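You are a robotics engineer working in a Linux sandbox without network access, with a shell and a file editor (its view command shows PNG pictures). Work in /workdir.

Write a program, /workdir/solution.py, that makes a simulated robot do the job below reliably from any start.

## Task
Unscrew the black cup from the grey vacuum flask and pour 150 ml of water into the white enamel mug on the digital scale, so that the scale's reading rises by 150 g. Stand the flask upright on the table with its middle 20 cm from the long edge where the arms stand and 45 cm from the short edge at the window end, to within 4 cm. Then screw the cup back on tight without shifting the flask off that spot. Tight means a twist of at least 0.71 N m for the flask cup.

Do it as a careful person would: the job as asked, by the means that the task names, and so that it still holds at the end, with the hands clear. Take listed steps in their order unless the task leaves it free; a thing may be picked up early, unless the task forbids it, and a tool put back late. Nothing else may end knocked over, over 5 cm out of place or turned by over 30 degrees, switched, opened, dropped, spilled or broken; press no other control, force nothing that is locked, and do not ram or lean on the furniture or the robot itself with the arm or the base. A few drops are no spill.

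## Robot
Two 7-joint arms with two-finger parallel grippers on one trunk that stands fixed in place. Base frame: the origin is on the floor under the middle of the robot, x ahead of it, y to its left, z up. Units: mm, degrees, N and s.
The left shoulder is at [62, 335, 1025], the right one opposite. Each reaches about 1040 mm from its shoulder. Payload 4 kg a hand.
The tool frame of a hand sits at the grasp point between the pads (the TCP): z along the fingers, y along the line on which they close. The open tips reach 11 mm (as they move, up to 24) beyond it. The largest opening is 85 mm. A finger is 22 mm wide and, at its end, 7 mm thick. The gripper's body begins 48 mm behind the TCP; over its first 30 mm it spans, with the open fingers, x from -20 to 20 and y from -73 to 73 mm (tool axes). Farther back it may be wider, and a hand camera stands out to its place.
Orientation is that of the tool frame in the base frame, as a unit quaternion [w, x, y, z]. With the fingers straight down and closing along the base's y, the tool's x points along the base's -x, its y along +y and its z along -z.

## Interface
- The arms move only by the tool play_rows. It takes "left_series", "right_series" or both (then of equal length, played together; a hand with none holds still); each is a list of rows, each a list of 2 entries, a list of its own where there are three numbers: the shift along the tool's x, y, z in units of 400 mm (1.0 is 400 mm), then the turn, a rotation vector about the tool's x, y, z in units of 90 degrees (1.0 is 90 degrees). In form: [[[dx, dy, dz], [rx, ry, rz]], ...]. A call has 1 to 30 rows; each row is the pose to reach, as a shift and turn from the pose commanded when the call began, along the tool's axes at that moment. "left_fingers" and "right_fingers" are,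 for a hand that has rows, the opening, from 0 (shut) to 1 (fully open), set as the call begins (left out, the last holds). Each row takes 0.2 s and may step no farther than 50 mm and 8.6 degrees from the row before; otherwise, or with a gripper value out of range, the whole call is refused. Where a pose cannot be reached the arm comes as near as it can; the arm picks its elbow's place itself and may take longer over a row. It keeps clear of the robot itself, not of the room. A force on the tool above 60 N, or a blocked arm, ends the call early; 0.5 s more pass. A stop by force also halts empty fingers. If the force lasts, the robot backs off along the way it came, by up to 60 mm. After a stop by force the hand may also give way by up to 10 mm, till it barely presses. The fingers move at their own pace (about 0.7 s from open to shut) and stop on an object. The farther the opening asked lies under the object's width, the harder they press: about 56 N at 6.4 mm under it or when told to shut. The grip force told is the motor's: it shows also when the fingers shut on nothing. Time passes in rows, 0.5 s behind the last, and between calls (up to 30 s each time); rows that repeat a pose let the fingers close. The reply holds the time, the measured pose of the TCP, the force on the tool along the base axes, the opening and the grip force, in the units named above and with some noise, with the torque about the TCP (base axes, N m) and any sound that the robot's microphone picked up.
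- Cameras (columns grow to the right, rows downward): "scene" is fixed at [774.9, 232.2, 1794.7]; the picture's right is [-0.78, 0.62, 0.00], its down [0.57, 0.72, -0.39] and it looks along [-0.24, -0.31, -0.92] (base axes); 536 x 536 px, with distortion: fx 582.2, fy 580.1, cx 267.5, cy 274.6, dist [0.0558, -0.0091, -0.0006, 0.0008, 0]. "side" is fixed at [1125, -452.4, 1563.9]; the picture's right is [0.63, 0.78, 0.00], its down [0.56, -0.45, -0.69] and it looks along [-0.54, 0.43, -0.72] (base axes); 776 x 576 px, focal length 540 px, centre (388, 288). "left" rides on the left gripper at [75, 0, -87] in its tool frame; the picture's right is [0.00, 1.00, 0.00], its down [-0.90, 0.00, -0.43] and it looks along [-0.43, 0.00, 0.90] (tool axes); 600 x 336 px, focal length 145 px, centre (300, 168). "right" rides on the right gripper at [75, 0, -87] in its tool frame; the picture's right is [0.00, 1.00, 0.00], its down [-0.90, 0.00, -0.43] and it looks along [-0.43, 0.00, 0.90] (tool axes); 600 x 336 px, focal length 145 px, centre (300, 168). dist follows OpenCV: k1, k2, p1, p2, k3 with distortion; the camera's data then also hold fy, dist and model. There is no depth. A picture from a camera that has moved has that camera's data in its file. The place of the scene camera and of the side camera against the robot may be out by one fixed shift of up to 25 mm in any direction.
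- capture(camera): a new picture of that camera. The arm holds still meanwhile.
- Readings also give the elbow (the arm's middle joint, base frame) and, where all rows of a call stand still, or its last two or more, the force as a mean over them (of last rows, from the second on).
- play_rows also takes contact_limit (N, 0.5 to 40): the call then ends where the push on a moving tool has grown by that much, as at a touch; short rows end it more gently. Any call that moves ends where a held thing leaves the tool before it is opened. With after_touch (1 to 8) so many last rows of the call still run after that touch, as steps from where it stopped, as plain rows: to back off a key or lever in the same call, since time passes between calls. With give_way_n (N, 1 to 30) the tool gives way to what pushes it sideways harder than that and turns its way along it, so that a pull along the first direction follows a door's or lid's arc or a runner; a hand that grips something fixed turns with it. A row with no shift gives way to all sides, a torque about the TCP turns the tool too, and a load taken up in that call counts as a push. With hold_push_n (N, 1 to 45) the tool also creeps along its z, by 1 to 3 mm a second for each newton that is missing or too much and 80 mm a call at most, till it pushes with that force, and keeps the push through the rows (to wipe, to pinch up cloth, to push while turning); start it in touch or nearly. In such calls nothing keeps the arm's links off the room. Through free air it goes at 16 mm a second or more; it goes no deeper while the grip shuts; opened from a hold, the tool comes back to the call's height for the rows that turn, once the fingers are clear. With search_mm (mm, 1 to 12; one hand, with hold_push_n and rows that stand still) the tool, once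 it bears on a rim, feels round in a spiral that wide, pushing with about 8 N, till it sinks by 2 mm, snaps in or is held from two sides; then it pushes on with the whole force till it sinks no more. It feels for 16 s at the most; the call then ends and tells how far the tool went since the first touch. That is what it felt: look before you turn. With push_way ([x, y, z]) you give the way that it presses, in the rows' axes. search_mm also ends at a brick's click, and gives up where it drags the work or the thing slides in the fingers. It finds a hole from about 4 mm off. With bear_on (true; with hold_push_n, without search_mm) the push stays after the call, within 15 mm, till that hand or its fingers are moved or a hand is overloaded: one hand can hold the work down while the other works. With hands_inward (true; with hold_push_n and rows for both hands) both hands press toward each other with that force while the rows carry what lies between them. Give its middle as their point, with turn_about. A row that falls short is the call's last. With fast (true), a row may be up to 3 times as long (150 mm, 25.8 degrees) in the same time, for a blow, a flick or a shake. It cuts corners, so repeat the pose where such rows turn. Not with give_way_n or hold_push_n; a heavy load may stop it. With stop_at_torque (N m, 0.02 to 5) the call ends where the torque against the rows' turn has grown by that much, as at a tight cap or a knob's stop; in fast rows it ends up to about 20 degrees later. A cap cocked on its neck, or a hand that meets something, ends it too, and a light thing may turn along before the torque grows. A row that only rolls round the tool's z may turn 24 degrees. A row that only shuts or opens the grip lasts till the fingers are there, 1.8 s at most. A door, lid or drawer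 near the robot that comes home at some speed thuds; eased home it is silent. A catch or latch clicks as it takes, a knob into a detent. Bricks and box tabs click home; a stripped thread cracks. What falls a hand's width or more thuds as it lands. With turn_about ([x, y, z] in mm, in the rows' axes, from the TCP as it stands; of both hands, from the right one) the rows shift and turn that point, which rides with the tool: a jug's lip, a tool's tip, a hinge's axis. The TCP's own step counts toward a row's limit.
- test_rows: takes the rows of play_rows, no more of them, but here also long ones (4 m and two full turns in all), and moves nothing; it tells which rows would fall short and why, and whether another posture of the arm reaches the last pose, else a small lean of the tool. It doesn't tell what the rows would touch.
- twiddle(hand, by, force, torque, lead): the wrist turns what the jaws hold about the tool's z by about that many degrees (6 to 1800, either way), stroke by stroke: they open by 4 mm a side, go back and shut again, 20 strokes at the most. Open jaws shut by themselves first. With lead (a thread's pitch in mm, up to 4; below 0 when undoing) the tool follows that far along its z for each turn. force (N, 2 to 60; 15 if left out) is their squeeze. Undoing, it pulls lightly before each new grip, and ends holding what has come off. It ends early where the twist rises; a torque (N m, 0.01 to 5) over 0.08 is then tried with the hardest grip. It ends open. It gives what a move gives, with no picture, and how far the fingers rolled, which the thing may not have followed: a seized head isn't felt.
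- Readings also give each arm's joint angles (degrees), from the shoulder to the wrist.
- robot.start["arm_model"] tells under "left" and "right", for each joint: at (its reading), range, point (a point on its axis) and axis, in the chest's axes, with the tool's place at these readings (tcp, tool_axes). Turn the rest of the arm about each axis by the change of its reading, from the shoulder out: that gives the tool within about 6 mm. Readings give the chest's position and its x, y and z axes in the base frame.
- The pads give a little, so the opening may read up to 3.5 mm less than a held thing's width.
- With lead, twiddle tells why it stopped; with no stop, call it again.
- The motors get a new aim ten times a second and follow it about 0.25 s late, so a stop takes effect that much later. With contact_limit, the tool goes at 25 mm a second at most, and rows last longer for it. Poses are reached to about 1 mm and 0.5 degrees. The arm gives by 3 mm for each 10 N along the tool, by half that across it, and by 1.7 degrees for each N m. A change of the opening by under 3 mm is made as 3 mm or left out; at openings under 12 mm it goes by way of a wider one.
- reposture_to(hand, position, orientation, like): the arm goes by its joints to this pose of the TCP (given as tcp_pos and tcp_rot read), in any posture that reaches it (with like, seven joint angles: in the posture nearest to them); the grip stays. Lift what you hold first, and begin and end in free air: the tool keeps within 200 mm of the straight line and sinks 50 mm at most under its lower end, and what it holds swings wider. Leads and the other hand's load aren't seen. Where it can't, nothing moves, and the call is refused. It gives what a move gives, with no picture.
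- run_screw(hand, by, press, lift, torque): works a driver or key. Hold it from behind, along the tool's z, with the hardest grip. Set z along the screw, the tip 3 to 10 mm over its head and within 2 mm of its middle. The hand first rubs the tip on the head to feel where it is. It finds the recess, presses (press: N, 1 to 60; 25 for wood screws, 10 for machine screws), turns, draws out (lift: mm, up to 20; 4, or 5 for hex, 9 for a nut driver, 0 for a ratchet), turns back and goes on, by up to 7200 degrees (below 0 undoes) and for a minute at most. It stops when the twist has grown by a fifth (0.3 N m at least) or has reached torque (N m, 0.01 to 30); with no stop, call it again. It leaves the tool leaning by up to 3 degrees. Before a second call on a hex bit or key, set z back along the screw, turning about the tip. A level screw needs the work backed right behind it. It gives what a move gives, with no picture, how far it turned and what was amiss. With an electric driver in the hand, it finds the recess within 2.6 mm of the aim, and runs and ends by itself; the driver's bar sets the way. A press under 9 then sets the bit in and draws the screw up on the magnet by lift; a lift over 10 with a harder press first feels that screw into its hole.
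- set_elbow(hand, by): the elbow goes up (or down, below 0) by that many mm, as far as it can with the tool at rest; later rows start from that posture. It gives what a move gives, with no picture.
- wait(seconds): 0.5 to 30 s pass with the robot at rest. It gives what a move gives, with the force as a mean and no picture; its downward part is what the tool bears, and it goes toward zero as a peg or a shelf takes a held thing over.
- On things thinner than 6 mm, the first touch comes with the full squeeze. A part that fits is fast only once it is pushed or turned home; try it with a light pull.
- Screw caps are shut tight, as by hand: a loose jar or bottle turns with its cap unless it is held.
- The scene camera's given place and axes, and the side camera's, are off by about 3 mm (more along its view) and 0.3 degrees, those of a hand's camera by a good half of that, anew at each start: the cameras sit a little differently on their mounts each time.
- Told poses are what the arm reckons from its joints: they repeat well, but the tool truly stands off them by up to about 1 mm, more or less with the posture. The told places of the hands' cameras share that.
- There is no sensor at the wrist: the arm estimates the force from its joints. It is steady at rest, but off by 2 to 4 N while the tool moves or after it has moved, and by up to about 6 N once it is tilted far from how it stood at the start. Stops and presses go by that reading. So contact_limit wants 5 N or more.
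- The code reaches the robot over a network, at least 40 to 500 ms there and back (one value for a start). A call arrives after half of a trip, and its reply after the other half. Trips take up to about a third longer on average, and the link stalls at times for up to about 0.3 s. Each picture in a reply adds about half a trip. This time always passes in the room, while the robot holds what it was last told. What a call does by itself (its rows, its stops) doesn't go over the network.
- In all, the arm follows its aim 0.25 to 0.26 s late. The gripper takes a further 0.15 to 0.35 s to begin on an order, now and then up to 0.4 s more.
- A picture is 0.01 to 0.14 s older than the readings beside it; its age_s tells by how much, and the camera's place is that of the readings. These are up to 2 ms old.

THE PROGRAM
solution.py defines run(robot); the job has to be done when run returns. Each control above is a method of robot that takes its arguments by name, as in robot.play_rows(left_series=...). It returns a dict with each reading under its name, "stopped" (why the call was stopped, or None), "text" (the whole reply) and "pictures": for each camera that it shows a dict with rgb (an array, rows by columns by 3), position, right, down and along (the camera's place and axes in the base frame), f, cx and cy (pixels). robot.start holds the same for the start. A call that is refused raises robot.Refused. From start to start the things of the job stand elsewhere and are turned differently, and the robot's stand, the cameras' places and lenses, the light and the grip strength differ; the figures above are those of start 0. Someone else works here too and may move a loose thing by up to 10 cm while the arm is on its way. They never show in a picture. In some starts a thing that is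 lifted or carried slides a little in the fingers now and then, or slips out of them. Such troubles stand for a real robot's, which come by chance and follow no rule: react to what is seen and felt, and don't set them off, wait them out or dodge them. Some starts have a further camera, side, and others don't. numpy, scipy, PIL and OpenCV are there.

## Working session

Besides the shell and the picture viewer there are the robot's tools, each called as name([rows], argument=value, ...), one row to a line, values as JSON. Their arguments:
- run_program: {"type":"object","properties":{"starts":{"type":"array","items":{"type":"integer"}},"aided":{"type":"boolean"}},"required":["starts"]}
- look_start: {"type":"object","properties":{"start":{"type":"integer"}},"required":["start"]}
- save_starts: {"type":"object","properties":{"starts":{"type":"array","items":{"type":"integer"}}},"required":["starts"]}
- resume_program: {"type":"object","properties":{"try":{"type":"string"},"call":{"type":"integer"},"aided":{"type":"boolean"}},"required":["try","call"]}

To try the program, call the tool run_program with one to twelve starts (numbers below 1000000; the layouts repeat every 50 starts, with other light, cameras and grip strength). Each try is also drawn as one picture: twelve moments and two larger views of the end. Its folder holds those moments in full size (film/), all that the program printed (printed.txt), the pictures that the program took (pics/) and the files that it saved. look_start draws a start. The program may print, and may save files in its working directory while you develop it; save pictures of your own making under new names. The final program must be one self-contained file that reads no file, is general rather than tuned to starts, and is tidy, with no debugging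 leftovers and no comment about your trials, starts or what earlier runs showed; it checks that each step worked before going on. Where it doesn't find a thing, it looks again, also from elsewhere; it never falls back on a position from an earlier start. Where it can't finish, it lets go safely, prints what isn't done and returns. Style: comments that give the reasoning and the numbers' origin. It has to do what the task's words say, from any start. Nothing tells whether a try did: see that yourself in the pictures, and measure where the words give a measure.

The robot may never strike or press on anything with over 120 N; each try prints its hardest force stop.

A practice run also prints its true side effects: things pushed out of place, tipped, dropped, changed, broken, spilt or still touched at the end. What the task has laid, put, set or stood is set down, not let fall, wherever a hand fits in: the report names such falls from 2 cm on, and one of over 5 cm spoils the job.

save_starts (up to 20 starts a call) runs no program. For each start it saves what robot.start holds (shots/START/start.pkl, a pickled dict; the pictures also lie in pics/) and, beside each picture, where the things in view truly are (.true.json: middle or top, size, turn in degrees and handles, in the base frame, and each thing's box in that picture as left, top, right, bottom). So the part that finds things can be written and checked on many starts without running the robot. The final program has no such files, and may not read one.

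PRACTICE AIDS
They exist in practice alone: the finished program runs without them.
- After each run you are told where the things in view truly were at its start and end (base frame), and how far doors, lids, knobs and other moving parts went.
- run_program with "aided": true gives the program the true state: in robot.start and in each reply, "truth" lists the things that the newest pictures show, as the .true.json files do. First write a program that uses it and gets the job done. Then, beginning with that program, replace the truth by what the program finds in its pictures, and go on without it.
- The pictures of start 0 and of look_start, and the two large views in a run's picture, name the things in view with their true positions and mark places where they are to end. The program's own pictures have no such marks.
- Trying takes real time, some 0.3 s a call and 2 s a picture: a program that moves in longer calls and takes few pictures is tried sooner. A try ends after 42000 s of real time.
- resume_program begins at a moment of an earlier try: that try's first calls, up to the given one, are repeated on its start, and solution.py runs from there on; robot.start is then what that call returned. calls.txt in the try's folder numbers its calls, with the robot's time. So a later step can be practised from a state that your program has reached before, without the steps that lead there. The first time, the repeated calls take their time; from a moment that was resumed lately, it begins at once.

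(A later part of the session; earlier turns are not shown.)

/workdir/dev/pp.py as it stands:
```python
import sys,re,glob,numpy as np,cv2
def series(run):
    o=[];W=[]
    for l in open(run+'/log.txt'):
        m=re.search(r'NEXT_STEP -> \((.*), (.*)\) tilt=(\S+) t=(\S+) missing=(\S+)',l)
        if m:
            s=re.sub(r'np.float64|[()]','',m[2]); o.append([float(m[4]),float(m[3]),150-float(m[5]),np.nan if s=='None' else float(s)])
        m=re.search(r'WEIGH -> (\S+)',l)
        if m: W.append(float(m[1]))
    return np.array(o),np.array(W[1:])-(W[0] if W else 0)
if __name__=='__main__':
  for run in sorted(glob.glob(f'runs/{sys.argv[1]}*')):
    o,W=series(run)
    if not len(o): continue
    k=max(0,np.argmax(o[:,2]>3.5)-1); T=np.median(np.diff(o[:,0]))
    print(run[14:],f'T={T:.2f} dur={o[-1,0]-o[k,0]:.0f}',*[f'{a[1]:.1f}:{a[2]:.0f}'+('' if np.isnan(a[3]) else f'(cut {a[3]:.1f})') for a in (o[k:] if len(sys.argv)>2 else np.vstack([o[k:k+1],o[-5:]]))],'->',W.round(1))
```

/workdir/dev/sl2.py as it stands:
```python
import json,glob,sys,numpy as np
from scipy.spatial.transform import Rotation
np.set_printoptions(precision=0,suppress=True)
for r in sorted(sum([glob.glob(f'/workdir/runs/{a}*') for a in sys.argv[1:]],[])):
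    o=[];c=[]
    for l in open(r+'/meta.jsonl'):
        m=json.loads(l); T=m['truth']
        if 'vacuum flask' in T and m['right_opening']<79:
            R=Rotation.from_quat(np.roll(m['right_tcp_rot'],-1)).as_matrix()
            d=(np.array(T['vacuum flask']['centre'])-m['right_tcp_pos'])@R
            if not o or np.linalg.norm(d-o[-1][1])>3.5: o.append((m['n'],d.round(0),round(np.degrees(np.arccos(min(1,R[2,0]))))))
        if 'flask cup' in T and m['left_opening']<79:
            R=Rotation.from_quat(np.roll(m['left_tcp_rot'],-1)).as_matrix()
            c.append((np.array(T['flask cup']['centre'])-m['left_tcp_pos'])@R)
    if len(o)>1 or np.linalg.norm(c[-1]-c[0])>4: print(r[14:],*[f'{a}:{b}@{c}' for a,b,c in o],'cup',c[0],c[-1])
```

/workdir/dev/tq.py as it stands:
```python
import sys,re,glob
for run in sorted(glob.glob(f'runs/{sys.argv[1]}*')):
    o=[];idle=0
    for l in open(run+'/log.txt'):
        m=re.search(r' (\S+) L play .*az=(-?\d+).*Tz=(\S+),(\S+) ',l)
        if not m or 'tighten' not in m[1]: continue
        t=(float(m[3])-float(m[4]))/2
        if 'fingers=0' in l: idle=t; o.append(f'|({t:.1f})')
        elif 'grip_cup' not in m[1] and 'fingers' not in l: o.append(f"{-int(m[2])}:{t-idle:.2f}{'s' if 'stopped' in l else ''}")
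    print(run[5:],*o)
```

```bash
cd /workdir && sed -n 1,330p dev/p2.py
```

```text
# ------------------------------------------------------------------------------------------------ moving

class Hand:
    """One arm with its gripper and camera. Rows count from the pose last commanded, which is kept as aim and axes."""

    def __init__(self, robot, name, readings, hands):
        self.robot, self.name, self.readings, self.hands = robot, name, readings, hands
        hands.append(self)
        self.settle()

    def __getitem__(self, reading):
        return self.readings[f"{self.name}_{reading}"]

    def pose(self):
        return np.array(self["tcp_pos"], float), Rotation.from_quat(np.roll(self["tcp_rot"], -1)).as_matrix()

    def settle(self):
        """Takes the measured pose as the commanded one, as the robot does when a move ends early."""
        self.aim, self.axes = self.pose()

    def heading(self):
        return heading_of(self.axes[:, 2])

    def lag(self):
        """How far the hand stays above its aim. The arm gives about 1 mm to the newton, so this is its sense of touch."""
        return self["tcp_pos"][2] - self.aim[2]

    def holds(self):
        """Flask and cup both read 71 to 75 mm in the grip."""
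        return 60 < self["opening"] < 79

    def call(self, control, pose, **arguments):
        """Gives an order that is to end at pose. Tells whether it ran without a stop."""
        self.readings.update(getattr(self.robot, control)(**arguments))
        self.aim, self.axes = pose
        if self.readings["stopped"]:
            for hand in self.hands:
                hand.settle()
        return not self.readings["stopped"]

    def look(self):
        position, axes = self.pose()
        return View(self.robot.capture(camera=self.name)["pictures"][self.name], position + axes @ CAMERA_MOUNT)

    def play(self, poses, **options):
        """Plays poses (position, axes), one to a row. Tells whether it came to their end."""
        for part in (poses[i:i + 30] for i in range(0, len(poses), 30)):
            rows = [[((position - self.aim) @ self.axes / 400).tolist(),
                     (Rotation.from_matrix(self.axes.T @ axes).as_rotvec() / (np.pi / 2)).tolist()]
                    for position, axes in part]
            ran = self.call("play_rows", part[-1], **{f"{self.name}_series": rows}, **options)
            if not ran or "out of reach" in self.readings["text"]:
                self.settle()
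                return False
        return True

    def move(self, position, axes=None, step=30, turn=6, **options):
        """A straight move, by at most step and turn in a row. Tells whether it came to its end."""
        shift = position - self.aim
        spin = Rotation.from_matrix(self.axes.T @ (self.axes if axes is None else axes)).as_rotvec()
        count = int(max(np.linalg.norm(shift) / step, np.degrees(np.linalg.norm(spin)) / turn)) + 1
        return self.play([(self.aim + part * shift, self.axes @ Rotation.from_rotvec(part * spin).as_matrix())
                          for part in np.arange(1, count + 1) / count], **options)

    def go(self, position, axes=None, **pace):
        """A move through free air, which has to arrive."""
        if not self.move(position, axes, **pace) and np.linalg.norm(self.aim - position) > 5:
            raise Trouble(f"the {self.name} hand did not get to {position.round()}: "
                          f"{self.readings['stopped'] or 'out of reach'}")

    def go_exactly(self, position, axes):
        """Goes there, then trims the aim by the readings: friction leaves the arm up to 2 mm short."""
        self.go(self.aim + position - self.pose()[0], axes, step=8)
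        for _ in range(3):
            if apart(position, self.pose()[0]) > 0.5:
                self.go(self.aim + position - self.pose()[0])

    def back_off(self, distance, rise=0):
        self.go(self.aim - distance * self.axes[:, 2] + rise * UP, step=20)

    def open(self):
        self.play([(self.aim, self.axes)], **{f"{self.name}_fingers": 1})

    def shut(self):
        self.play([(self.aim, self.axes)], **{f"{self.name}_fingers": 0})
        return self.holds()

    def repose(self, position, axes, like):
        position, rotation = np.array(position, float), np.roll(Rotation.from_matrix(axes).as_quat(), 1)
        self.call("reposture_to", (position, axes), hand=self.name, position=position.tolist(),
                  orientation=rotation.tolist(), like=[float(angle) for angle in like])

    def elbow_to(self, height):
        rise = float(np.clip(height - self["elbow"][2], -400, 400))
        self.call("set_elbow", (self.aim, self.axes), hand=self.name, by=rise)


# ----------------------------------------------------------------------------------------------- pouring

def pouring_pose(mug, tilt):
    """The flask's foot and frame (x along its axis) at that tilt.

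    Up to 45 degrees it tips about its foot; from there on its lip stays 8 mm past the mug's middle,
    so that even a trickle that clings to the neck falls inside, and as low as the flask's shape allows.
    """
    frame = side_axes(POUR_HEADING, 0, -tilt)
    cosine, sine = towards(tilt)[:2]
    bulge = BODY_RADIUS - NECK_RADIUS
    height = max(TABLE_TOP + CARRY_HEIGHT + FLASK_HEIGHT * cosine + bulge * sine,               # foot over the table
                 MUG_RIM + 8 + (FLASK_HEIGHT - SHOULDER_HEIGHT) * cosine + bulge * sine,        # shoulder over the rim
                 MUG_RIM + (85 * cosine + bulge) / max(sine, 0.7),                              # body over the handle
                 MUG_RIM + 10)
    lip = at_height(mug, height) + np.interp(tilt, (0, 45), (-150, 8)) * towards(POUR_HEADING + 90)
    return lip - FLASK_HEIGHT * frame[:, 0] + NECK_RADIUS * frame[:, 1], frame


def next_step(log):
    """How much farther to tilt, and in how many seconds to tilt back if that is before the next reading.

    log lists (time, tilt, grams missing). The water that stands above the lip runs out with a time constant
    of 3.5 s, so the flow is that surplus over 3.5 s, and tilting changes the surplus at once.
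    """
    period = np.median(np.diff([entry[0] for entry in log])) if len(log) > 1 else 1.5
    # The display jitters by 2 g, so the flow is taken over about 4 s, and then brought up to the present.
    times, tilts, missing = np.array(log[-max(3, round(4.5 / period)):]).T
    grams_per_degree = np.interp(tilts[-1], (60, 70, 76, 80), (5, 11, 22, 26))      # grows with the water's surface
    surplus_gained = grams_per_degree * (tilts[-1] - tilts.mean()) + missing[-1] - missing.mean()
    flow = max(0.1, (-np.polyfit(times, missing, 1)[0] if len(log) > 1 else 0) + surplus_gained / 3.5)
    # Brisk at first, then so slow that a stall of the link makes about 1 g.
    wanted = np.clip((missing[-1] - flow * period) / 4, 3, 14)
    change = np.clip((wanted * period / 2 + 3.5 * (wanted - flow)) / grams_per_degree, -2, 4)
    # The water runs on for the scale's lag, the picture's and the order's trips, and the arm's own lag.
    seconds = missing[-1] / flow - (0.3 + 0.4 * period)
    begun = missing[-1] < max(log[0][2] - 1.5, 2)
    return change, max(seconds, 0) if begun and seconds < period else None


# ----------------------------------------------------------------------------------------------- the job

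class Job:
    """The steps of the task, and what is known about the things."""

    # Where the hands look from first, then if need be: (position, heading, pitch), all in front of the table and
    # above the flask's height. POSTURES are joint angles with the elbow up and the wrist bent up, as side grips need.
    LOOKOUTS = [{"right": ((540, -400, 1090), 20, 10), "left": ((540, 200, 1090), -30, 10)},
                {"right": ((580, -480, 1130), 35, 10), "left": ((560, 60, 1130), -10, 10)},
                {"right": ((540, -260, 1070), 0, 10), "left": ((600, 300, 1070), -50, 10)}]
    POSTURES = {"right": (-20, 20, 0, 130, 0, -40, 0), "left": (20, 20, 0, 130, 0, -40, 0)}
    # The left hand's heading and pitch at the display; the later ones get round glare.
    WAYS_TO_READ = [(-65, 54), (-65, 58), (-45, 56), (-75, 58)]

    def __init__(self, robot):
        self.readings, hands = dict(robot.start), []
        self.right, self.left = (Hand(robot, name, self.readings, hands) for name in ("right", "left"))
        self.corner = self.inward = None        # the table's near corner at the window, and the heading into it
        self.display = self.mug = None
        self.flask, self.shape = None, SHUT_FLASK       # its foot, where it last stood
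        self.hold = None                        # its foot and axis in the right tool's frame, while it is gripped
        self.tilt, self.elbow_height = 0.0, None

    def on_table(self, depth, along):
        return self.corner + depth * towards(self.inward) + along * towards(self.inward + 90)

    # Looking round.

    def look_out(self, hand, lookout):
        position, heading, pitch = lookout[hand.name]
        hand.repose(position, side_axes(heading, pitch), self.POSTURES[hand.name])
        return hand.look()

    def survey(self):
        """Finds the table's corner, the flask, the display and the mug."""
        for lookout in self.LOOKOUTS:
            views = [self.look_out(hand, lookout) for hand in (self.right, self.left)]
            near, self.inward, near_score = find_table_edge(views, range(-10, 11), at_height((650, 0), TABLE_TOP), 900, 600)
            if near_score < 0.4:
                continue
            inward, along = towards(self.inward), towards(self.inward + 90)
            end, _, end_score = find_table_edge(views[:1], [self.inward + 90], near + 350 * inward - 550 * along, 700, 700)
            if end_score < 0.4:
                continue
            self.corner = near + ((end - near) @ along) * along
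            self.flask = self.on_table(250, 450)
            display = find_display(views[1:], at_height(self.on_table(420, 600), SCALE_TOP), 800)
            if display is not None and self.find_flask(views, 400):
                break
        else:
            raise Trouble("the table's corner, the flask and the scale were not all found")
        self.display = Display(display, self.inward)
        # From outside, the table's front face passes for part of its top; from above the table it is hidden.
        self.leave_scale()
        self.left.go(self.left.aim + 30 * inward, side_axes(-65, 40))
        near, _, near_score = find_table_edge([self.left.look()], [self.inward], self.on_table(10, 500), 700, 90)
        if near_score > 0.17:
            self.corner += ((near - self.corner) @ inward) * inward
        self.watch_scale()
        self.leave_scale()

    def find_flask(self, views, reach):
        """Looks for the standing flask within reach of where it was. Tells whether it is there.

        From afar it scores over 0.5 and other things under 0.4; from between the fingers only part of it shows.
        """
        step = max(reach / 60, views[0].grain(self.flask + FLASK_GRIP * UP))
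        feet = lattice(self.flask, (AHEAD, -reach, reach, step), (LEFT, -reach, reach, step))
        foot, _, score = self.shape.find(views, feet[apart(feet, views[0].eye) > 60])
        found = score > (0.42 if reach > 20 else 0.3)
        if found:
            self.flask = foot
        return found

    def leave_scale(self):
        """The left hand's waiting place: high beside the display, with the cup upright."""
        self.left.go(self.display.middle + (-40, 110, 300), side_axes(-50, CUP_PITCH))

    def view_display(self, heading, pitch, distance):
        """The left camera's view of the display, which then shows 6 degrees or more above a cup in the hand."""
        axes = side_axes(heading, pitch)
        eye = self.display.middle - distance * side_axes(heading, 59)[:, 2]
        self.left.go(eye - axes @ CAMERA_MOUNT, axes, step=20)
        return self.left.look()

    def watch_scale(self):
        """Brings the left camera down to the display and finds the mug.

        From 215 mm a figure is 10 pixels high, the cup hangs 40 mm above the table and the flask has room to pour.
        """
        for attempt, (heading, pitch) in enumerate(self.WAYS_TO_READ):
            view = self.view_display(heading, pitch, 215)
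            if self.display.lock_on(view) > 0.85 - 0.03 * attempt:      # at last a poorer picture will do
                self.mug, score = find_mug([view], self.display.middle)
                if score > 0.35:
                    return
            display = find_display([self.view_display(heading, 58, 430)], self.display.middle, 300)
            if display is not None:     # the scale may have been moved
                self.display.middle = display
        raise Trouble("the scale's display could not be read, or the mug is not on the scale")

    # The flask, in the right hand.

    def grip_flask(self, heading):
        """Closes in on the flask in stages, looking at each: the open fingers clear it by only 4.5 mm a side."""
        hand, axes = self.right, side_axes(heading)
        stages = [(170, 80, 150), (100, 30, 130), (55, 0, 15), (0, 0, 12)]      # stand-off, rise, reach of the search
        for attempt in range(6):
            for distance, rise, reach in stages:
                if distance > apart(hand.aim, self.flask) + 30:
                    continue
                expected = self.flask
                hand.go(self.flask + (FLASK_GRIP + rise) * UP - distance * axes[:, 2], axes, step=30 if rise else 15)
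                if not self.find_flask([hand.look()], reach) or apart(self.flask, expected) > 25:
                    break
            else:
                hand.go(self.flask + FLASK_GRIP * UP)
                if hand.shut():
                    self.hold = (-FLASK_GRIP * AHEAD, AHEAD)
                    return
                hand.open()
            # It is not where it was: withdraw, and look with both cameras.
            hand.back_off(max(0, 170 - apart(hand.aim, expected)), TABLE_TOP + 220 + 20 * attempt - hand.aim[2])
            self.find_flask([hand.look(), self.left.look()], 250)
        raise Trouble("the flask could not be gripped")

    def check_hold(self):
        """Sees how the flask sits in the fingers. Tells whether it is still much as it was gripped."""
        if not self.right.holds():
            return False
        position, axes = self.right.pose()
        foot, axis, score = self.shape.find_held(self.right.look(), position + axes @ self.hold[0], axes @ self.hold[1],
                                                 FLASK_GRIP, axes[:, 1])
        slide = np.linalg.norm(foot + FLASK_GRIP * axis - position)
        lean = np.degrees(np.linalg.norm(axis - axes[:, 0]))
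        if score > 0.3 and (slide > 4 or lean > 2):     # anything less is within the fit's own error
            self.hold = ((foot - position) @ axes, axis @ axes)
        return score > 0.3 and slide < 9 and lean < 6

    def holding_pose(self, foot, frame):
        """The right tool's pose that gives the flask this foot and frame."""
        axes = frame @ turn_between(self.hold[1], AHEAD)
        return foot - axes @ self.hold[0], axes

    def held_foot(self):
        return at_height(self.right.aim + self.right.axes @ self.hold[0], TABLE_TOP)

    def hang_over(self, place, heading):
        """Carries the flask there. Tells whether it came along."""
        # Unless it is braced the arm bears the flask out to 860 mm; farther out it can only ease it along the table.
        easing = self.right["joint angles"][2] < 20 and apart(place, RIGHT_SHOULDER) > 860
        foot = at_height(place, TABLE_TOP + (5 if easing else CARRY_HEIGHT))
        arrived = self.right.move(*self.holding_pose(foot, side_axes(heading)), step=10, turn=4)
        return self.check_hold() and arrived

    def carry_flask(self, place, heading):
        """Lifts the flask and brings it over place; if it slides on the way it is stood and gripped anew."""
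        for _ in range(5):
            if self.hang_over(self.held_foot(), self.right.heading()) and self.hang_over(place, heading):
                return
            self.stand_flask()
            self.grip_flask(self.right.heading())
        raise Trouble("the flask does not stay in the fingers")

    def stand_flask(self):
        """Sets the flask down where it hangs, 4 mm past touching so that the table bears it, and lets go."""
        self.flask = self.held_foot()
        if self.right.holds():
            self.right.move(*self.holding_pose(self.flask - 4 * UP, side_axes(self.right.heading())), step=4)
        self.right.open()
        self.hold = None

    def tilt_to(self, tilt, turn=4.0, after=0.0):
        """Tilts the flask by at most turn in a row, beginning after so many seconds."""
        tilts = np.linspace(self.tilt, tilt, int(np.ceil(abs(tilt - self.tilt) / turn - 1e-6)) + 1)[1:]
        tilts = [self.tilt] * round(after / 0.2) + (list(tilts) or [tilt])
        arrived = self.right.play([self.holding_pose(*pouring_pose(self.mug, t)) for t in tilts])
        self.tilt = tilt if arrived else np.degrees(np.arccos(min(self.right.axes[2, 0], 1)))
        return arrived

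    def brace(self):
        """Keeps the right elbow swung inward and down, so that the shoulder bears the flask out over the mug."""
        hand = self.right
        position, axes = hand.aim, hand.axes
        # set_elbow could go down on either side; small steps of posture go inward and keep the tool steady.
        for _ in range(20):
            if hand["joint angles"][2] < 20 or hand["elbow"][2] > self.elbow_height + 25:
                hand.repose(position, axes, np.add(hand["joint angles"], (8, 0, 15, 0, 0, 0, 0)))
        # Rolling the hand draws the elbow along, towards where the wrist would have to flip.
        if hand["elbow"][2] < self.elbow_height - 25:
            hand.elbow_to(self.elbow_height)
```

```bash
cd /workdir && sed -n 331,620p dev/p2.py
```

```text
    def right_flask(self):
        """Brings the tilted flask upright, with a look at its hold before its foot nears the table."""
        for tilt in (45, 30, 15, 0):
            if self.tilt > tilt:
                self.tilt_to(tilt)
                self.brace()
                if tilt == 45:
                    self.check_hold()

    # The cup, in the left hand.

    def cup_grip(self, rise):
        """Where the left hand takes the cup when that stands so much above its seat."""
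        return self.held_foot() + (CUP_SEAT + rise + CUP_GRIP) * UP

    def grip_cup(self, rise, heading):
        grip, axes = self.cup_grip(rise), side_axes(heading, CUP_PITCH)
        if apart(self.left.aim, grip) > 30:
            self.left.go(grip - 150 * axes[:, 2] + 50 * UP, axes)
            self.left.go(grip - 60 * axes[:, 2])
        elif abs(self.left["joint angles"][2]) > 25:    # stroke by stroke the elbow can wander down and flip the wrist
            self.left.elbow_to(1500)
        self.left.go(grip, axes, step=15, turn=8)
        if not self.left.shut():
            self.left.open()
            raise Trouble("the cup is not on the flask")

    def cup_is_free(self):
        """Pulls by 7 mm. A free cup comes along; a threaded one holds the hand back or lifts the flask."""
        aim, gap = self.left.aim, self.left["tcp_pos"][2] - self.right["tcp_pos"][2]
        self.left.move(aim + 7 * UP, step=3)
        free = self.left["tcp_pos"][2] - self.right["tcp_pos"][2] - gap > 3.5
        if not free:
            self.left.move(aim)
        return free

    def cup_slide(self):
        """How far the cup has slid in the fingers, seen by the hand's own camera."""
        position, axes = self.left.pose()
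        axis = axes @ side_axes(0, CUP_PITCH)[2]
        rim, axis, score = CUP.find_held(self.left.look(), position - CUP_GRIP * axis, axis, CUP_GRIP, axes[:, 1])
        return np.linalg.norm(rim + CUP_GRIP * axis - position) if score > 0.35 and self.left.holds() else np.inf

    def take_cup_off(self):
        """Strokes until the cup is free, then lifts it until its rim is 35 mm above the neck."""
        for stroke in range(1, 19):
            rise = min(THREAD_LENGTH, THREAD_PITCH * stroke * np.ptp(STROKE) / 360)
            self.grip_cup(rise - 0.7, STROKE[0])
            self.left.move(self.cup_grip(rise + 0.8), side_axes(STROKE[1], CUP_PITCH))
            if stroke >= 5 and self.cup_is_free():
                # While the neck is still inside it, a cup that has slid can go back for a new grip.
                if self.left.move(self.cup_grip(40), step=8) and self.cup_slide() < 8:
                    self.left.move(self.cup_grip(FLASK_HEIGHT + 35 - CUP_SEAT), step=8)
                    if self.left.holds():
                        break
                if self.left.holds():
                    self.left.move(self.cup_grip(THREAD_LENGTH), step=4)
            self.left.open()
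        else:
            raise Trouble("the cup did not come off")
        self.shape = OPEN_FLASK
        # The wrist swings back bent well up: passing through straight, it would drag the elbow out and down.
        for heading in STROKE[::-1]:
            self.left.go(self.left.aim, side_axes(heading, -CUP_PITCH))

    def sight(self, heading):
        """The right camera's view of the flask and the cup above it, level with the cup from 200 mm off."""
        self.right.go(self.flask + 220 * UP - 120 * towards(heading), side_axes(heading))
        return self.right.look()

    def put_cup_on(self):
        """Lowers the cup over the neck and lets go.

        It has only 1.5 mm of play and may have slid in the fingers. So the right camera sights cup and neck together
        from two sides, and the flask stands free, to give way if they brush.
        """
        hand, hover = self.left, FLASK_HEIGHT + 30 + CUP_GRIP
        axes = side_axes(STROKE[0], CUP_PITCH)
        for attempt in range(4):
            hand.go(at_height(hand.aim, TABLE_TOP + hover), step=8)
            hand.go(self.flask + hover * UP, axes)
            views = [self.sight(heading - 3 * attempt) for heading in (8, 65)]
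            position, tool = hand.pose()
            rim, axis, score = CUP.find_held(views[1], position - CUP_GRIP * UP, UP, CUP_GRIP, tool[:, 1])
            if score < 0.35 or not self.find_flask(views, 110) or apart(self.flask, position) > 20:
                continue
            # Only rim and neck count: they lie close together in the pictures, so the camera's errors cancel.
            rim = CUP_RIM.find(views, lattice(rim, (tool[:, 1], -4, 4, 2)), axis, 8 * np.eye(3))[0]
            foot = NECK.find(views, [self.flask], UP, 8 * np.eye(3))[0]
            upright = turn_between(axis, UP)
            axes = upright @ hand.axes
            if self.lower_cup(foot + FLASK_HEIGHT * UP + upright @ (position - rim), axes):
                hand.open()
                self.shape = SHUT_FLASK
                return
        raise Trouble("the cup did not go over the neck")

    def lower_cup(self, mouth, axes):
        """Lowers the cup onto the thread; with the TCP at mouth its rim meets the neck. If it lands there, taps round."""
        hand = self.left
        for offset in [0 * UP] + [1.7 * towards(heading) for heading in (90, 210, 330, 150, 270, 30)]:
            hand.go_exactly(mouth + offset + 5 * UP, axes)
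            above, idle = hand.aim, hand.lag()
            if hand.move(above - 13 * UP, step=3) and hand.lag() - idle < 3.5:
                hand.move(above - (FLASK_HEIGHT + 8 - CUP_SEAT - THREAD_LENGTH) * UP, step=4)
                return hand.pose()[0][2] < mouth[2] - 30
            hand.go(above, step=7)
            if hand.lag() - idle > 3:       # still touching, so it has slid again
                break
        return False

    def twist(self):
        """The clockwise twist between the hands, as the mean of both arms' estimates."""
        return (self.left["ft_torque"][2] - self.right["ft_torque"][2]) / 2

    def tighten(self):
        """Strokes until the twist is firm. Tells whether it became so at the thread's end, after about a turn."""
        hand, turned, stiff = self.left, 0.0, 0
        for _ in range(14):
            rise = max(0, THREAD_LENGTH - THREAD_PITCH * turned / 360)
            self.grip_cup(rise, STROKE[1])
            idle = self.twist()
            # A light push makes the thread catch. The stop comes early and lets the twist go, so small steps follow.
            hand.move(self.cup_grip(rise - 4), side_axes(STROKE[0], CUP_PITCH), stop_at_torque=0.5)
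            twists = [0.0, self.twist() - idle]
            while hand.heading() > STROKE[0] + 1 and np.mean(twists[-2:]) < FIRM:
                if not hand.move(hand.aim, side_axes(hand.heading() - (2 if twists[-1] > 0.4 else 3), CUP_PITCH)):
                    break
                twists.append(self.twist() - idle)
            twist = np.mean(twists[-2:])
            turned += STROKE[1] - hand.heading()
            hand.open()
            # A weak grip slips before the twist is firm; three strokes like that have done all it can.
            stiff += twist > TIGHT + 0.1
            if twist >= FIRM or stiff == 3:
                return turned > 240
        return False

    # The water.

    def weigh(self):
        """The scale's reading at rest."""
        for heading, pitch in self.WAYS_TO_READ:
            grams = [self.display.read(self.left.look()) for _ in range(3)]
            if None not in grams and np.ptp(grams) <= 4:
                return np.mean(grams)
            self.display.lock_on(self.view_display(heading, pitch, 215))
        raise Trouble("the scale gives no steady reading")

    def dose(self, grams, goal):
        """Tilts on, reading the scale after each step, and tilts back in time for the reading to end at goal."""
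        log, change, seconds, unread = [], 0.0, None, 0
        while seconds is None and self.tilt < 102 and unread < 2:
            if self.tilt < 75 and log and log[0][2] - log[-1][2] < 3:       # nothing flows yet
                self.brace()
            if not self.tilt_to(self.tilt + change):
                break
            if self.right.lag() < -7:       # the shoulder gives way
                self.elbow_height -= 50
                break
            reading = self.display.read(self.left.look())
            if reading is None or not grams - 8 < reading < grams + 90:
                change, unread = 0.0, unread + 1
                continue
            grams, unread = reading, 0
            log.append((self.readings["time"], self.tilt, goal - grams))
            change, seconds = next_step(log)
        self.tilt_to(self.tilt - 8, after=seconds or 0)

    # The task's steps.

    def open_flask(self):
        self.survey()
        # A far flask is taken with a straighter wrist, which reaches farther.
        self.grip_flask(np.interp(apart(self.flask, RIGHT_SHOULDER), (750, 900), (HOLD_HEADING, 20)))
        self.carry_flask(self.on_table(*WORK_PLACE), HOLD_HEADING)
        self.stand_flask()
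        self.grip_flask(HOLD_HEADING)
        self.take_cup_off()

    def pour(self):
        self.leave_scale()
        self.watch_scale()
        grams = empty = self.weigh()
        self.carry_flask(self.flask, POUR_HEADING)
        self.elbow_height = np.interp(apart(self.mug, RIGHT_SHOULDER), (920, 970), (1070, 985))
        self.brace()
        self.carry_flask(pouring_pose(self.mug, 0)[0], POUR_HEADING)
        view = self.left.look()
        self.mug, score = find_mug([view], self.display.middle)
        if score < 0.35 or self.display.read(view) is None:
            self.watch_scale()
        try:
            self.right.go(*self.holding_pose(*pouring_pose(self.mug, 0)), step=10)
            for tilt in (15, 30, 45):
                self.tilt_to(tilt)
                self.brace()
            self.check_hold()
            for attempt in range(4):
                if attempt:
                    self.brace()
                    self.tilt_to(self.tilt + 6, turn=1)     # slowly, or a wave slops over the lip
                self.dose(grams, empty + GRAMS)
                grams = self.weigh()
                if grams > empty + GRAMS - 5:
                    break
        finally:
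            self.right_flask()
        print(f"The scale's reading rose by {grams - empty:.0f} g.")
        if abs(grams - empty - GRAMS) > 10:
            raise Trouble(f"{grams - empty:.0f} g were poured")

    def stand_on_spot(self):
        spot = self.on_table(*SPOT)
        for _ in range(3):
            if self.hold is None:
                self.grip_flask(POUR_HEADING)
            self.carry_flask(spot, POUR_HEADING)
            self.stand_flask()
            self.right.elbow_to(1400)
            self.right.back_off(60)
            view = self.sight(0)
            if self.right["joint angles"][5] > 0:       # the wrist has flipped, and could not swing round the flask
                self.look_out(self.right, self.LOOKOUTS[0])
            if self.find_flask([view], 110) and apart(self.flask, spot) < 15:
                return
        raise Trouble("the flask does not stand on its spot")

    def shut_flask(self):
        self.leave_scale()
        for attempt in range(3):
            if attempt:     # The thread did not catch, or the cup sits askew: take it off and begin again.
                self.take_cup_off()
                self.stand_flask()
                self.right.back_off(120)
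            self.put_cup_on()
            self.grip_flask(HOLD_HEADING)
            if self.tighten():
                break
        else:
            raise Trouble("the cup did not come tight")
        self.let_go()
        if not self.find_flask([self.right.look()], 60) or apart(self.flask, self.on_table(*SPOT)) > 30:
            raise Trouble("the flask has left its spot")

    def let_go(self):
        """Sets down whatever is held and takes the hands clear."""
        keeps_cup = self.left.holds() and self.shape is OPEN_FLASK
        if self.flask is None:
            return
        if keeps_cup:
            self.left.go(at_height(self.left.aim, TABLE_TOP + 320), step=10)
            self.leave_scale()
        elif apart(self.left.aim, self.flask) < 100:
            self.left.open()
            self.left.back_off(130, 20)
        if self.hold is not None:
            self.stand_flask()
        if apart(self.right.aim, self.flask) < 100:
            self.right.back_off(140, 20)
        if keeps_cup:
            self.right.elbow_to(1500)
            self.right.go(self.flask + 250 * UP - 280 * towards(HOLD_HEADING), side_axes(HOLD_HEADING))
            # Only at the table's edge can the level hand come low enough to set the cup down.
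            place = self.on_table(42, SPOT[1] + 60) + CUP_GRIP * UP
            self.left.go(at_height(place, self.left.aim[2]), side_axes(self.inward - 15, CUP_PITCH))
            self.left.go(place - 3 * UP, step=10)
            self.left.open()
            self.left.back_off(130, 20)


def run(robot):
    job = Job(robot)
    steps = {"unscrew the cup": job.open_flask, f"pour {GRAMS} g": job.pour,
             "stand the flask on its spot": job.stand_on_spot, "screw the cup on tight": job.shut_flask}
    undone = list(steps)
    for name, step in steps.items():
        try:
            step()
            undone.remove(name)
        except (Trouble, robot.Refused) as trouble:
            print(f"Could not {name}: {trouble}")
            if step != job.pour:        # after a failed pour the flask is still put away and shut
                break
    try:
        job.let_go()
    except (Trouble, robot.Refused) as trouble:
        print(f"Could not take the hands clear: {trouble}")
    print("Not done: " + "; ".join(undone) if undone else "All done.")
```

```bash
cd /workdir && cat dev/build.py; cat dev/debug.py; cat dev/ed.py; python3 dev/pp.py 018 | tail -60
```

```text
import sys,os
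s=open('dev/p1.py').read().replace('@GLYPHS@',open('dev/glyphs.txt').read())
if os.path.exists('dev/p2.py'): s+=open('dev/p2.py').read()
open('dev/main.py','w').write(s)
if len(sys.argv)>1 and sys.argv[1]!='final': s+='\n\n'+f'MODE={sys.argv[1]!r}\n'+open('dev/debug.py').read()
if len(sys.argv)>1: open('solution.py','w').write(s)
import json, sys, time, traceback
np.set_printoptions(precision=1, suppress=True, linewidth=250)
def P(*a):
    with open('log.txt','a') as f: print(*a,file=f)
D=dict(n=0,truth={},t0=time.time())
def who():
    f=sys._getframe(2); o=[]
    while f:
        if type(f.f_locals.get('self')).__name__=='Job' and not f.f_code.co_name.startswith(('_','<')): o.append(f.f_code.co_name)
        f=f.f_back
    return '/'.join(o[:2][::-1])
_call=Hand.call
def _c(self,control,pose,**k):
    ok=_call(self,control,pose,**k); D['n']+=1; r=self.readings
    ex=[l for l in r['text'].split('\n') if not l.startswith(('left_','right_','time','chest','left joints','right joints'))]
    p,R=self.pose(); o=[f'{a}={b}' for a,b in k.items() if not a.endswith('series') and a not in('hand','position','orientation','like')]
    dp=p-pose[0]
    P(f"{D['n']:3d} t={r['time']:.1f} w={time.time()-D['t0']:.0f} {who()} {self.name[0].upper()} {control[:4]} p={p} dp={dp} az={heading_of(R[:,2]):.0f} F={np.array(self['ft_force'])} Tz={r['left_ft_torque'][2]:.2f},{r['right_ft_torque'][2]:.2f} o={self['opening']} J={np.round(self['joint angles']).astype(int)} e={self['elbow'][2]:.0f}",*o,*(['!!']+ex if ex else []))
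    return ok
Hand.call=_c
def _look(self):
    p,R=self.pose(); r=self.robot.capture(camera=self.name); D['n']+=1
    T={t['name']:t for t in r.get('truth',[]) if t['name'] in('vacuum flask','flask cup','enamel mug','digital scale')}; D['truth']=T
    with open('meta.jsonl','a') as f: f.write(json.dumps(dict(cam=self.name,n=D['n'],tag=who(),truth=T,**{k:v for k,v in self.readings.items() if k.endswith(('tcp_pos','tcp_rot','opening'))}))+'\n')
    return View(r['pictures'][self.name],p+R@CAMERA_MOUNT)
Hand.look=_look
def wrap_find(name):
    fn=getattr(Shape,name)
    def w(self,*a,**k):
        D['depth']=D.get('depth',0)+1; r=fn(self,*a,**k); D['depth']-=1
        if D['depth']==0:
            nm,tn,h={id(SHUT_FLASK):('shut','vacuum flask',126.5),id(OPEN_FLASK):('open','vacuum flask',126.5),id(CUP):('cup','flask cup',33),id(MUG):('mug','',40)}.get(id(self),('?','',0))
            t=D['truth'].get(tn); e=f"err={r[0]+h*r[1]-t['centre']} truetilt={t['tilt']}" if t else ''
            P(f"    FIND{D['n']} {who()} {nm} {name[5:]} {r[0]} tilt={np.degrees(np.arccos(r[1][2])):.1f} s={r[2]:.2f} {e}")
        return r
    setattr(Shape,name,w)
wrap_find('find'); wrap_find('find_held')
def trace(owner,name,extra=lambda *a:''):
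    fn=getattr(owner,name) if owner else globals()[name]
    def w(*a,**k):
        r=fn(*a,**k); P(f"    {name.upper()} ->",r if not isinstance(r,View) else '',extra(*a)); return r
    setattr(owner,name,w) if owner else globals().__setitem__(name,w)
for n in('find_table_edge','find_display'): trace(None,n)
trace(None,'next_step',lambda g:f'tilt={g[-1][1]:.2f} t={g[-1][0]} missing={g[-1][2]:.1f}')
trace(Display,'lock_on',lambda s,v:(s.middle,int(s.heading),s.blur,s.match(v,s.heading,s.blur,4)[1]))
trace(Display,'read',lambda s,v:f"q={s.match(v,s.heading,s.blur,4)[0]:.2f} n={D['n']}")
for n in('cup_is_free','cup_slide','tighten','weigh'): trace(Job,n)
trace(Job,'check_hold',lambda s:(s.hold[0],s.hold[1]*57.3)); trace(Job,'survey',lambda s:(s.corner,s.inward,s.flask,s.mug))
if MODE=='abort': Job.lower_cup=lambda *a:False
if MODE in('dry','abort'):
    def _dose(self,grams,goal):
        for i in range(12): self.tilt_to(45+i*1.4); self.left.call('wait',(self.left.aim,self.left.axes),seconds=1)
        self.display.read(self.left.look()); D['fake']=150
    Job.dose=_dose
    _weigh=Job.weigh; Job.weigh=lambda s:_weigh(s)+D.get('fake',0)
_run=run
def run(robot):
    try: _run(robot)
    except Exception: print(traceback.format_exc()[-900:])
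def edit(path,*pairs):
    s=open(path).read()
    for a,b in zip(pairs[::2],pairs[1::2]):
        if isinstance(a,tuple):
            i=s.index(a[0]); j=s.index(a[1],i); s=s[:i]+b+s[j:]
        else:
            assert s.count(a)==1,(s.count(a),a); s=s.replace(a,b)
    open(path,'w').write(s)
1029 T=1.00 dur=20 83.1:0 88.0:141 88.2:143 88.3:144 88.4:146 88.5:151(cut 0.0) -> [152.3]
1131 T=0.90 dur=17 79.8:1 84.4:129 84.5:135 84.5:139 84.6:143 84.6:146(cut 0.6) -> [151.]
118 T=0.80 dur=18 82.1:1 87.0:139 87.1:141 87.2:144 87.2:145 87.3:147(cut 0.5) -> [148.]
1232 T=1.00 dur=18 80.1:0 85.4:133 85.4:137 85.5:141 85.5:144 85.6:146(cut 0.8) -> [148.]
219 T=1.60 dur=17 79.8:2 84.7:105 84.6:114 85.3:123 85.2:136 85.0:143(cut 1.5) -> [151.]
320 T=0.90 dur=20 82.5:0 87.8:139 88.0:140 88.1:141 88.2:145 88.3:148(cut 0.0) -> [150.]
421 T=1.60 dur=20 78.5:3 83.7:126 84.1:130 84.1:135 84.2:138 84.5:144(cut 1.3) -> [149.]
523 T=1.30 dur=18 82.4:1 86.9:130 87.3:133 87.3:136 87.4:139 87.6:144(cut 1.0) -> [147.7]
625 T=1.10 dur=21 82.9:0 88.3:137 88.4:139 88.5:141 88.7:142 88.8:148(cut 0.0) -> [151.]
726 T=0.80 dur=20 80.7:0 85.9:138 86.0:140 86.2:141 86.3:145 86.4:149(cut 0.0) -> [151.]
827 T=1.40 dur=18 82.8:2 87.5:127 87.3:135 87.3:141 87.4:144 87.6:147(cut 0.5) -> [149.7]
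928 T=1.30 dur=17 80.4:1 85.2:118 85.5:125 85.2:134 85.2:141 85.2:147(cut 0.1) -> [150.7]
```

```bash
cd /workdir && python3 dev/tq.py 018 | cut -c1-260 | tail -30; python3 dev/sl2.py 018 | cut -c1-220 | tail -50; grep -h "LOCK_ON" runs/018_*/log.txt | cut -c1-110 | awk '{print $3}' | sort -n | head -8; grep -c '!!' runs/018_*/log.txt
```

```text
018_start1029 |(-0.1) 55:0.01 |(-0.4) 55:0.29 |(-0.1) 55:0.04 |(-0.1) 55:0.06 |(0.1) 55:0.04 |(0.1) 55:-0.14 |(-0.1) 44:-0.10s 46:0.66 47:0.81 49:0.84 51:0.79 53:0.84 |(-0.4) 7:-0.95s 9:0.34 10:1.29 12:1.43
018_start1131 |(0.3) 55:0.02 |(0.2) 55:-0.24 |(0.2) 18:0.01s 20:0.06 23:-0.11 26:0.11 29:0.07 32:-0.03 35:0.11 38:0.03 41:0.05 44:0.04 47:-0.17 50:-0.04 53:-0.11 56:-0.02 |(0.2) 55:-0.10 |(0.1) 55:0.03 |(0.3) 55:-0.08 |(0.3) 54:-0.33s 55:0.53 |(0.2) 7:-0.71s 9
018_start118 |(-0.2) 55:0.18 |(-0.2) 55:0.23 |(-0.2) 55:0.29 |(-0.2) 55:0.32 |(-0.1) 55:0.15 |(-0.1) 55:0.10 |(-0.1) 53:0.68s 54:0.05 |(0.0) 6:-0.91s 8:-0.10 10:1.02 11:1.16 14:1.21 16:1.31
018_start1232 |(0.4) 55:0.13 |(0.6) 55:0.08 |(0.4) 55:0.01 |(0.7) 55:-0.23 |(0.5) 55:0.03 |(0.6) 55:-0.26 |(0.4) 54:0.65 |(0.4) 8:-0.76s 9:0.17 11:0.84 13:0.95 15:1.02 16:0.95 18:1.15 20:1.45
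018_start219 |(-0.4) 55:0.41 |(-0.4) 55:0.35 |(-0.4) 55:0.43 |(-0.2) 55:0.19 |(-0.2) 55:0.12 |(-0.3) 55:0.21 |(-0.4) 54:0.42 |(-0.4) 9:-0.28s 10:0.62 12:0.86 14:1.03 16:1.09 17:1.28 19:1.33
018_start320 |(0.0) 55:0.18 |(0.1) 55:0.06 |(-0.0) 55:0.30 |(0.2) 55:-0.08 |(0.1) 55:0.12 |(0.1) 55:-0.06 |(0.2) 53:0.35s 55:0.66 |(0.2) 7:-1.06s 8:-0.01 10:0.88 12:0.81 14:0.95 16:1.10 18:1.14 20:1.21 22:1.03 23:2.03
018_start421 |(0.0) 55:0.17 |(0.1) 55:0.18 |(0.2) 55:0.04 |(-0.0) 55:0.11 |(0.1) 55:-0.06 |(0.1) 55:0.30 |(0.4) 55:-0.12 |(0.2) 55:0.38 |(0.1) 8:-0.72s 9:0.50 11:0.74 13:0.84 15:0.88 16:1.27 19:1.19 21:0.88 23:0.97 24:1.15 26:1.10 28:1.25 30:1.55
018_start523 |(0.0) 55:0.01 |(0.1) 55:-0.09 |(0.1) 55:-0.12 |(0.1) 55:0.12 |(0.2) 55:-0.18 |(0.2) 55:-0.09 |(0.0) 43:-0.25s 44:0.31 47:0.54 49:0.62 51:0.67 52:0.80 |(0.4) 9:-1.46s 11:-0.81 12:0.42 14:0.71 15:0.93 17:1.01 19:0.96 22:0.84 23:0.93 24:0.88 26:1.78
018_start625 |(-0.4) 55:-0.14 |(-0.5) 55:-0.05 |(-0.7) 55:0.08 |(-0.6) 55:-0.18 |(-0.6) 55:0.00 |(-0.5) 55:-0.14 |(-0.6) 54:-0.31s 56:0.40 |(-0.7) 9:-0.74s 11:0.23 13:0.77 15:0.92 17:0.88 19:0.95 21:1.13 22:1.04 24:1.21 26:1.21 28:1.27 30:1.46
018_start726 |(0.2) 55:0.11 |(0.1) 55:0.08 |(0.1) 55:0.14 |(0.2) 55:0.07 |(0.1) 55:0.05 |(0.1) 55:0.08 |(0.1) 34:0.12s 37:0.09 40:0.08 43:0.20 46:0.29 48:0.51 50:0.53 52:0.68 54:0.69 |(0.3) 7:-1.08s 9:0.34 11:0.34 14:0.88 16:0.94 18:1.10 19:1.17 22:1.03 24:0.7
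018_start827 |(-0.5) 55:0.30 |(-0.3) 55:-0.16 |(-0.6) 55:0.03 |(-0.5) 55:0.09 |(-0.3) 55:0.09 |(-0.4) 55:0.03 |(-0.3) 55:-0.03 |(-0.4) 36:-0.41s 38:0.54 39:0.60 41:0.59 43:0.95 45:1.11 47:1.04 48:1.12 50:1.30 52:1.32
018_start928 |(-0.3) 55:-0.02 |(-0.3) 55:0.06 |(-0.1) 55:-0.01 |(-0.2) 55:-0.04 |(-0.2) 55:0.04 |(-0.2) 55:0.00 |(-0.3) 53:-0.18s 55:0.66 |(-0.2) 7:-0.81s 9:0.10 11:0.82 13:0.95 15:0.96 17:1.06 18:1.08 20:1.21 22:1.21 24:1.15 26:1.06 28:1.54
018_start1131 22:[12. -1. -1.]@0 114:[ 8.  1. -1.]@53 cup [ 3. -1.  1.] [ 2. -1.  0.]
018_start1232 22:[12.  1. -1.]@0 85:[ 7.  0. -1.]@1 cup [ 3.  0. -0.] [ 3. -0. -3.]
018_start219 22:[11.  0. -1.]@0 168:[ 4.  1. -2.]@0 cup [ 3. -1.  1.] [-6. -0. -9.]
018_start625 22:[12.  1. -1.]@0 cup [2. 0. 1.] [-3. -1. -6.]
018_start928 22:[12.  0. -2.]@0 186:[ 6. -0. -1.]@3 cup [3. 0. 2.] [-6.  0. -8.]
0.87072253
0.90456355
0.91505456
0.92367136
0.9236891
0.9271226
0.9285591
0.9287588
runs/018_start1029/log.txt:7
runs/018_start1131/log.txt:5
runs/018_start118/log.txt:6
runs/018_start1232/log.txt:4
runs/018_start219/log.txt:4
runs/018_start320/log.txt:6
runs/018_start421/log.txt:4
runs/018_start523/log.txt:6
runs/018_start625/log.txt:3
runs/018_start726/log.txt:5
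runs/018_start827/log.txt:6
runs/018_start928/log.txt:3
```

```bash
cd /workdir && grep -h '!!' runs/018_*/log.txt | sed -E 's/^ *[0-9]+ t=[0-9.]+ w=[0-9]+ ([^ ]+) ([LR]) ([a-z_]+) .*!!/\1 \2 \3 !!/' | sed -E 's/[0-9.]+/N/g' | cut -c1-260 | sort | uniq -c | sort -rn | head -30; echo; grep -h "FIND[0-9]" runs/018_*/log.txt | python3 -c "
import sys,re,collections
d=collections.defaultdict(list)
for l in sys.stdin:
    p=l.split(); s=float(re.search(r' s=(-?[0-9.]+)',l).group(1)); d[(p[1],p[2])].append(s)
for k,v in d.items(): print(k,len(v),sorted(v)[:6],max(v))
"; grep -h FIND_TABLE_EDGE runs/018_*/log.txt | sed -E 's/.*, (np.float[0-9]+\()?([0-9.]{4})[0-9]*\)?\).*/\2/' | xargs -n3
```

```text
     26 tighten/grip_cup L set_ !! left hand out of reach, approached as far as the arm can: row N
     21 shut_flask/tighten L play !! stopped in row N (left hand): the torque grew by the amount asked; the commanded pose is now the measured one
     12 stand_on_spot R set_ !! right hand out of reach, approached as far as the arm can: row N

('open_flask/survey', 'mug') 48 [0.0, 0.0, 0.04, 0.04, 0.05, 0.05] 0.56
('survey/find_flask', 'shut') 12 [0.55, 0.57, 0.59, 0.59, 0.61, 0.61] 0.69
('survey/watch_scale', 'mug') 12 [0.44, 0.5, 0.51, 0.53, 0.55, 0.56] 0.65
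('grip_flask/find_flask', 'shut') 96 [0.43, 0.44, 0.45, 0.46, 0.46, 0.47] 0.77
('hang_over/check_hold', 'shut') 24 [0.38, 0.4, 0.46, 0.5, 0.58, 0.58] 0.67
('take_cup_off/cup_slide', 'cup') 12 [0.5, 0.64, 0.64, 0.64, 0.64, 0.65] 0.69
('pour/watch_scale', 'mug') 12 [0.48, 0.52, 0.52, 0.53, 0.54, 0.55] 0.62
('hang_over/check_hold', 'open') 72 [0.41, 0.47, 0.5, 0.5, 0.51, 0.51] 0.72
('pour', 'mug') 12 [0.49, 0.51, 0.52, 0.56, 0.57, 0.57] 0.63
('pour/check_hold', 'open') 12 [0.52, 0.55, 0.55, 0.56, 0.62, 0.65] 0.71
('right_flask/check_hold', 'open') 12 [0.5, 0.56, 0.62, 0.65, 0.65, 0.66] 0.71
('stand_on_spot/find_flask', 'open') 12 [0.59, 0.59, 0.6, 0.6, 0.61, 0.61] 0.66
('shut_flask/put_cup_on', 'cup') 12 [0.61, 0.61, 0.64, 0.65, 0.65, 0.65] 0.68
('put_cup_on/find_flask', 'open') 12 [0.5, 0.51, 0.52, 0.55, 0.55, 0.56] 0.63
('shut_flask/put_cup_on', '?') 24 [0.37, 0.39, 0.39, 0.4, 0.41, 0.42] 0.61
('shut_flask/find_flask', 'shut') 12 [0.64, 0.67, 0.67, 0.68, 0.68, 0.69] 0.75
0.58 0.75 0.29
0.65 0.78 0.60
0.83 0.77 0.81
0.62 0.79 0.67
0.78 0.79 0.62
0.63 0.77 0.29
0.70 0.72 0.78
0.76 0.76 0.78
0.80 0.75 0.80
0.75 0.78 0.32
0.74 0.75 0.70
0.67 0.69 0.44
```

```bash
cd /workdir && cp dev/p1.py dev/p1_018.py && cp dev/p2.py dev/p2_018.py && awk 'length>120{print FILENAME": "FNR": "length}' dev/p1.py dev/p2.py dev/glyphs.txt; cat dev/glyphs.txt; ls runs/018_start118 runs/018_start118/film | head -40; cat runs/018_start118/printed.txt; nproc
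```

```text
dev/p2.py: 26: 122
dev/p2.py: 176: 124
dev/p2.py: 180: 123
dev/p2.py: 429: 122
dev/glyphs.txt: 1: 121
dev/glyphs.txt: 2: 121
dev/glyphs.txt: 3: 121
dev/glyphs.txt: 4: 121
dev/glyphs.txt: 5: 121
dev/glyphs.txt: 6: 121
dev/glyphs.txt: 7: 121
dev/glyphs.txt: 8: 121
dev/glyphs.txt: 9: 121
dev/glyphs.txt: 10: 121
dev/glyphs.txt: 11: 121
dev/glyphs.txt: 12: 121
dev/glyphs.txt: 13: 121
dev/glyphs.txt: 14: 121
dev/glyphs.txt: 15: 121
dev/glyphs.txt: 16: 121
dev/glyphs.txt: 17: 121
.........................................................................................................................
...2343........121......134321.....144431.........231...13333432......3321....344432221....23321......2453......267512561
.17999971....489981....38999985...49999985......17997...899999995...3899995..59999999971.289999851..28999971...5999879992
.799989981..6999992...2999879994.4999879994.....59998..1999766763..399999993.3899879998..799657995.1899999971.39983.29992
19971.4994.29989991...59971.3996.6995..4996....289997..1996........8982.3761....1..4994.3996..1998.3995.15992.5992...6991
3993..1996.251.6991...154...1996.142...2996....799997..2994.......3993.............598..5994..1998.598...1995.697....4991
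4991..1998.....6991.........3995.......5982...5972797..39972232...4992............3994..2895..4995.598....898.796....4991
4991...8981....7991........28992....157993...2982.597..499999997..599768874......1897....299669971.5993..29991797....5991
4991...8991....7991.......39994.....599981...793..597..4999669994.5999879994.....6992.....8999993..299954899816992...7991
599....8991....7981......49983......2558982.498...696...331..299816996..3998....1997.....598435973..599999998.49971.39991
7991...997.....798......49981..........2998.8982139993........69925991...6991...5994....3993...8996..25313896..6999789991
6993...996.....698.....29971.....121....799199999999993.......69924991...6991...7991....599....6997.......894...376217991
1896..3994.....797....18994......7982..19981245545999613761..189812994...897...1997.....6991...6992.241..3993........6991
.599648991..136999421.4999733575.6999658995.......7981.4998447994..699426994...3996.....3995115997..798569981..574..3998.
.18999994..2899999998149999999981.58999996........696...59999997...17999997....5995......699999981..39999982...899779993.
..256663...1456533554..244323563...155542.........252....367653.....1466641....2651.......3677751....255541....27999983..
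..................................................................................................................122....runs/018_start118:
calls.txt
film
film.png
log.txt
meta.jsonl
pics
printed.txt
solution.py

runs/018_start118/film:
00_0s.png
01_29s.png
02_46s.png
03_69s.png
04_93s.png
05_111s.png
06_141s.png
07_168s.png
08_208s.png
09_259s.png
10_304s.png
11_361s.png
The scale's reading rose by 148 g.
All done.
2
```

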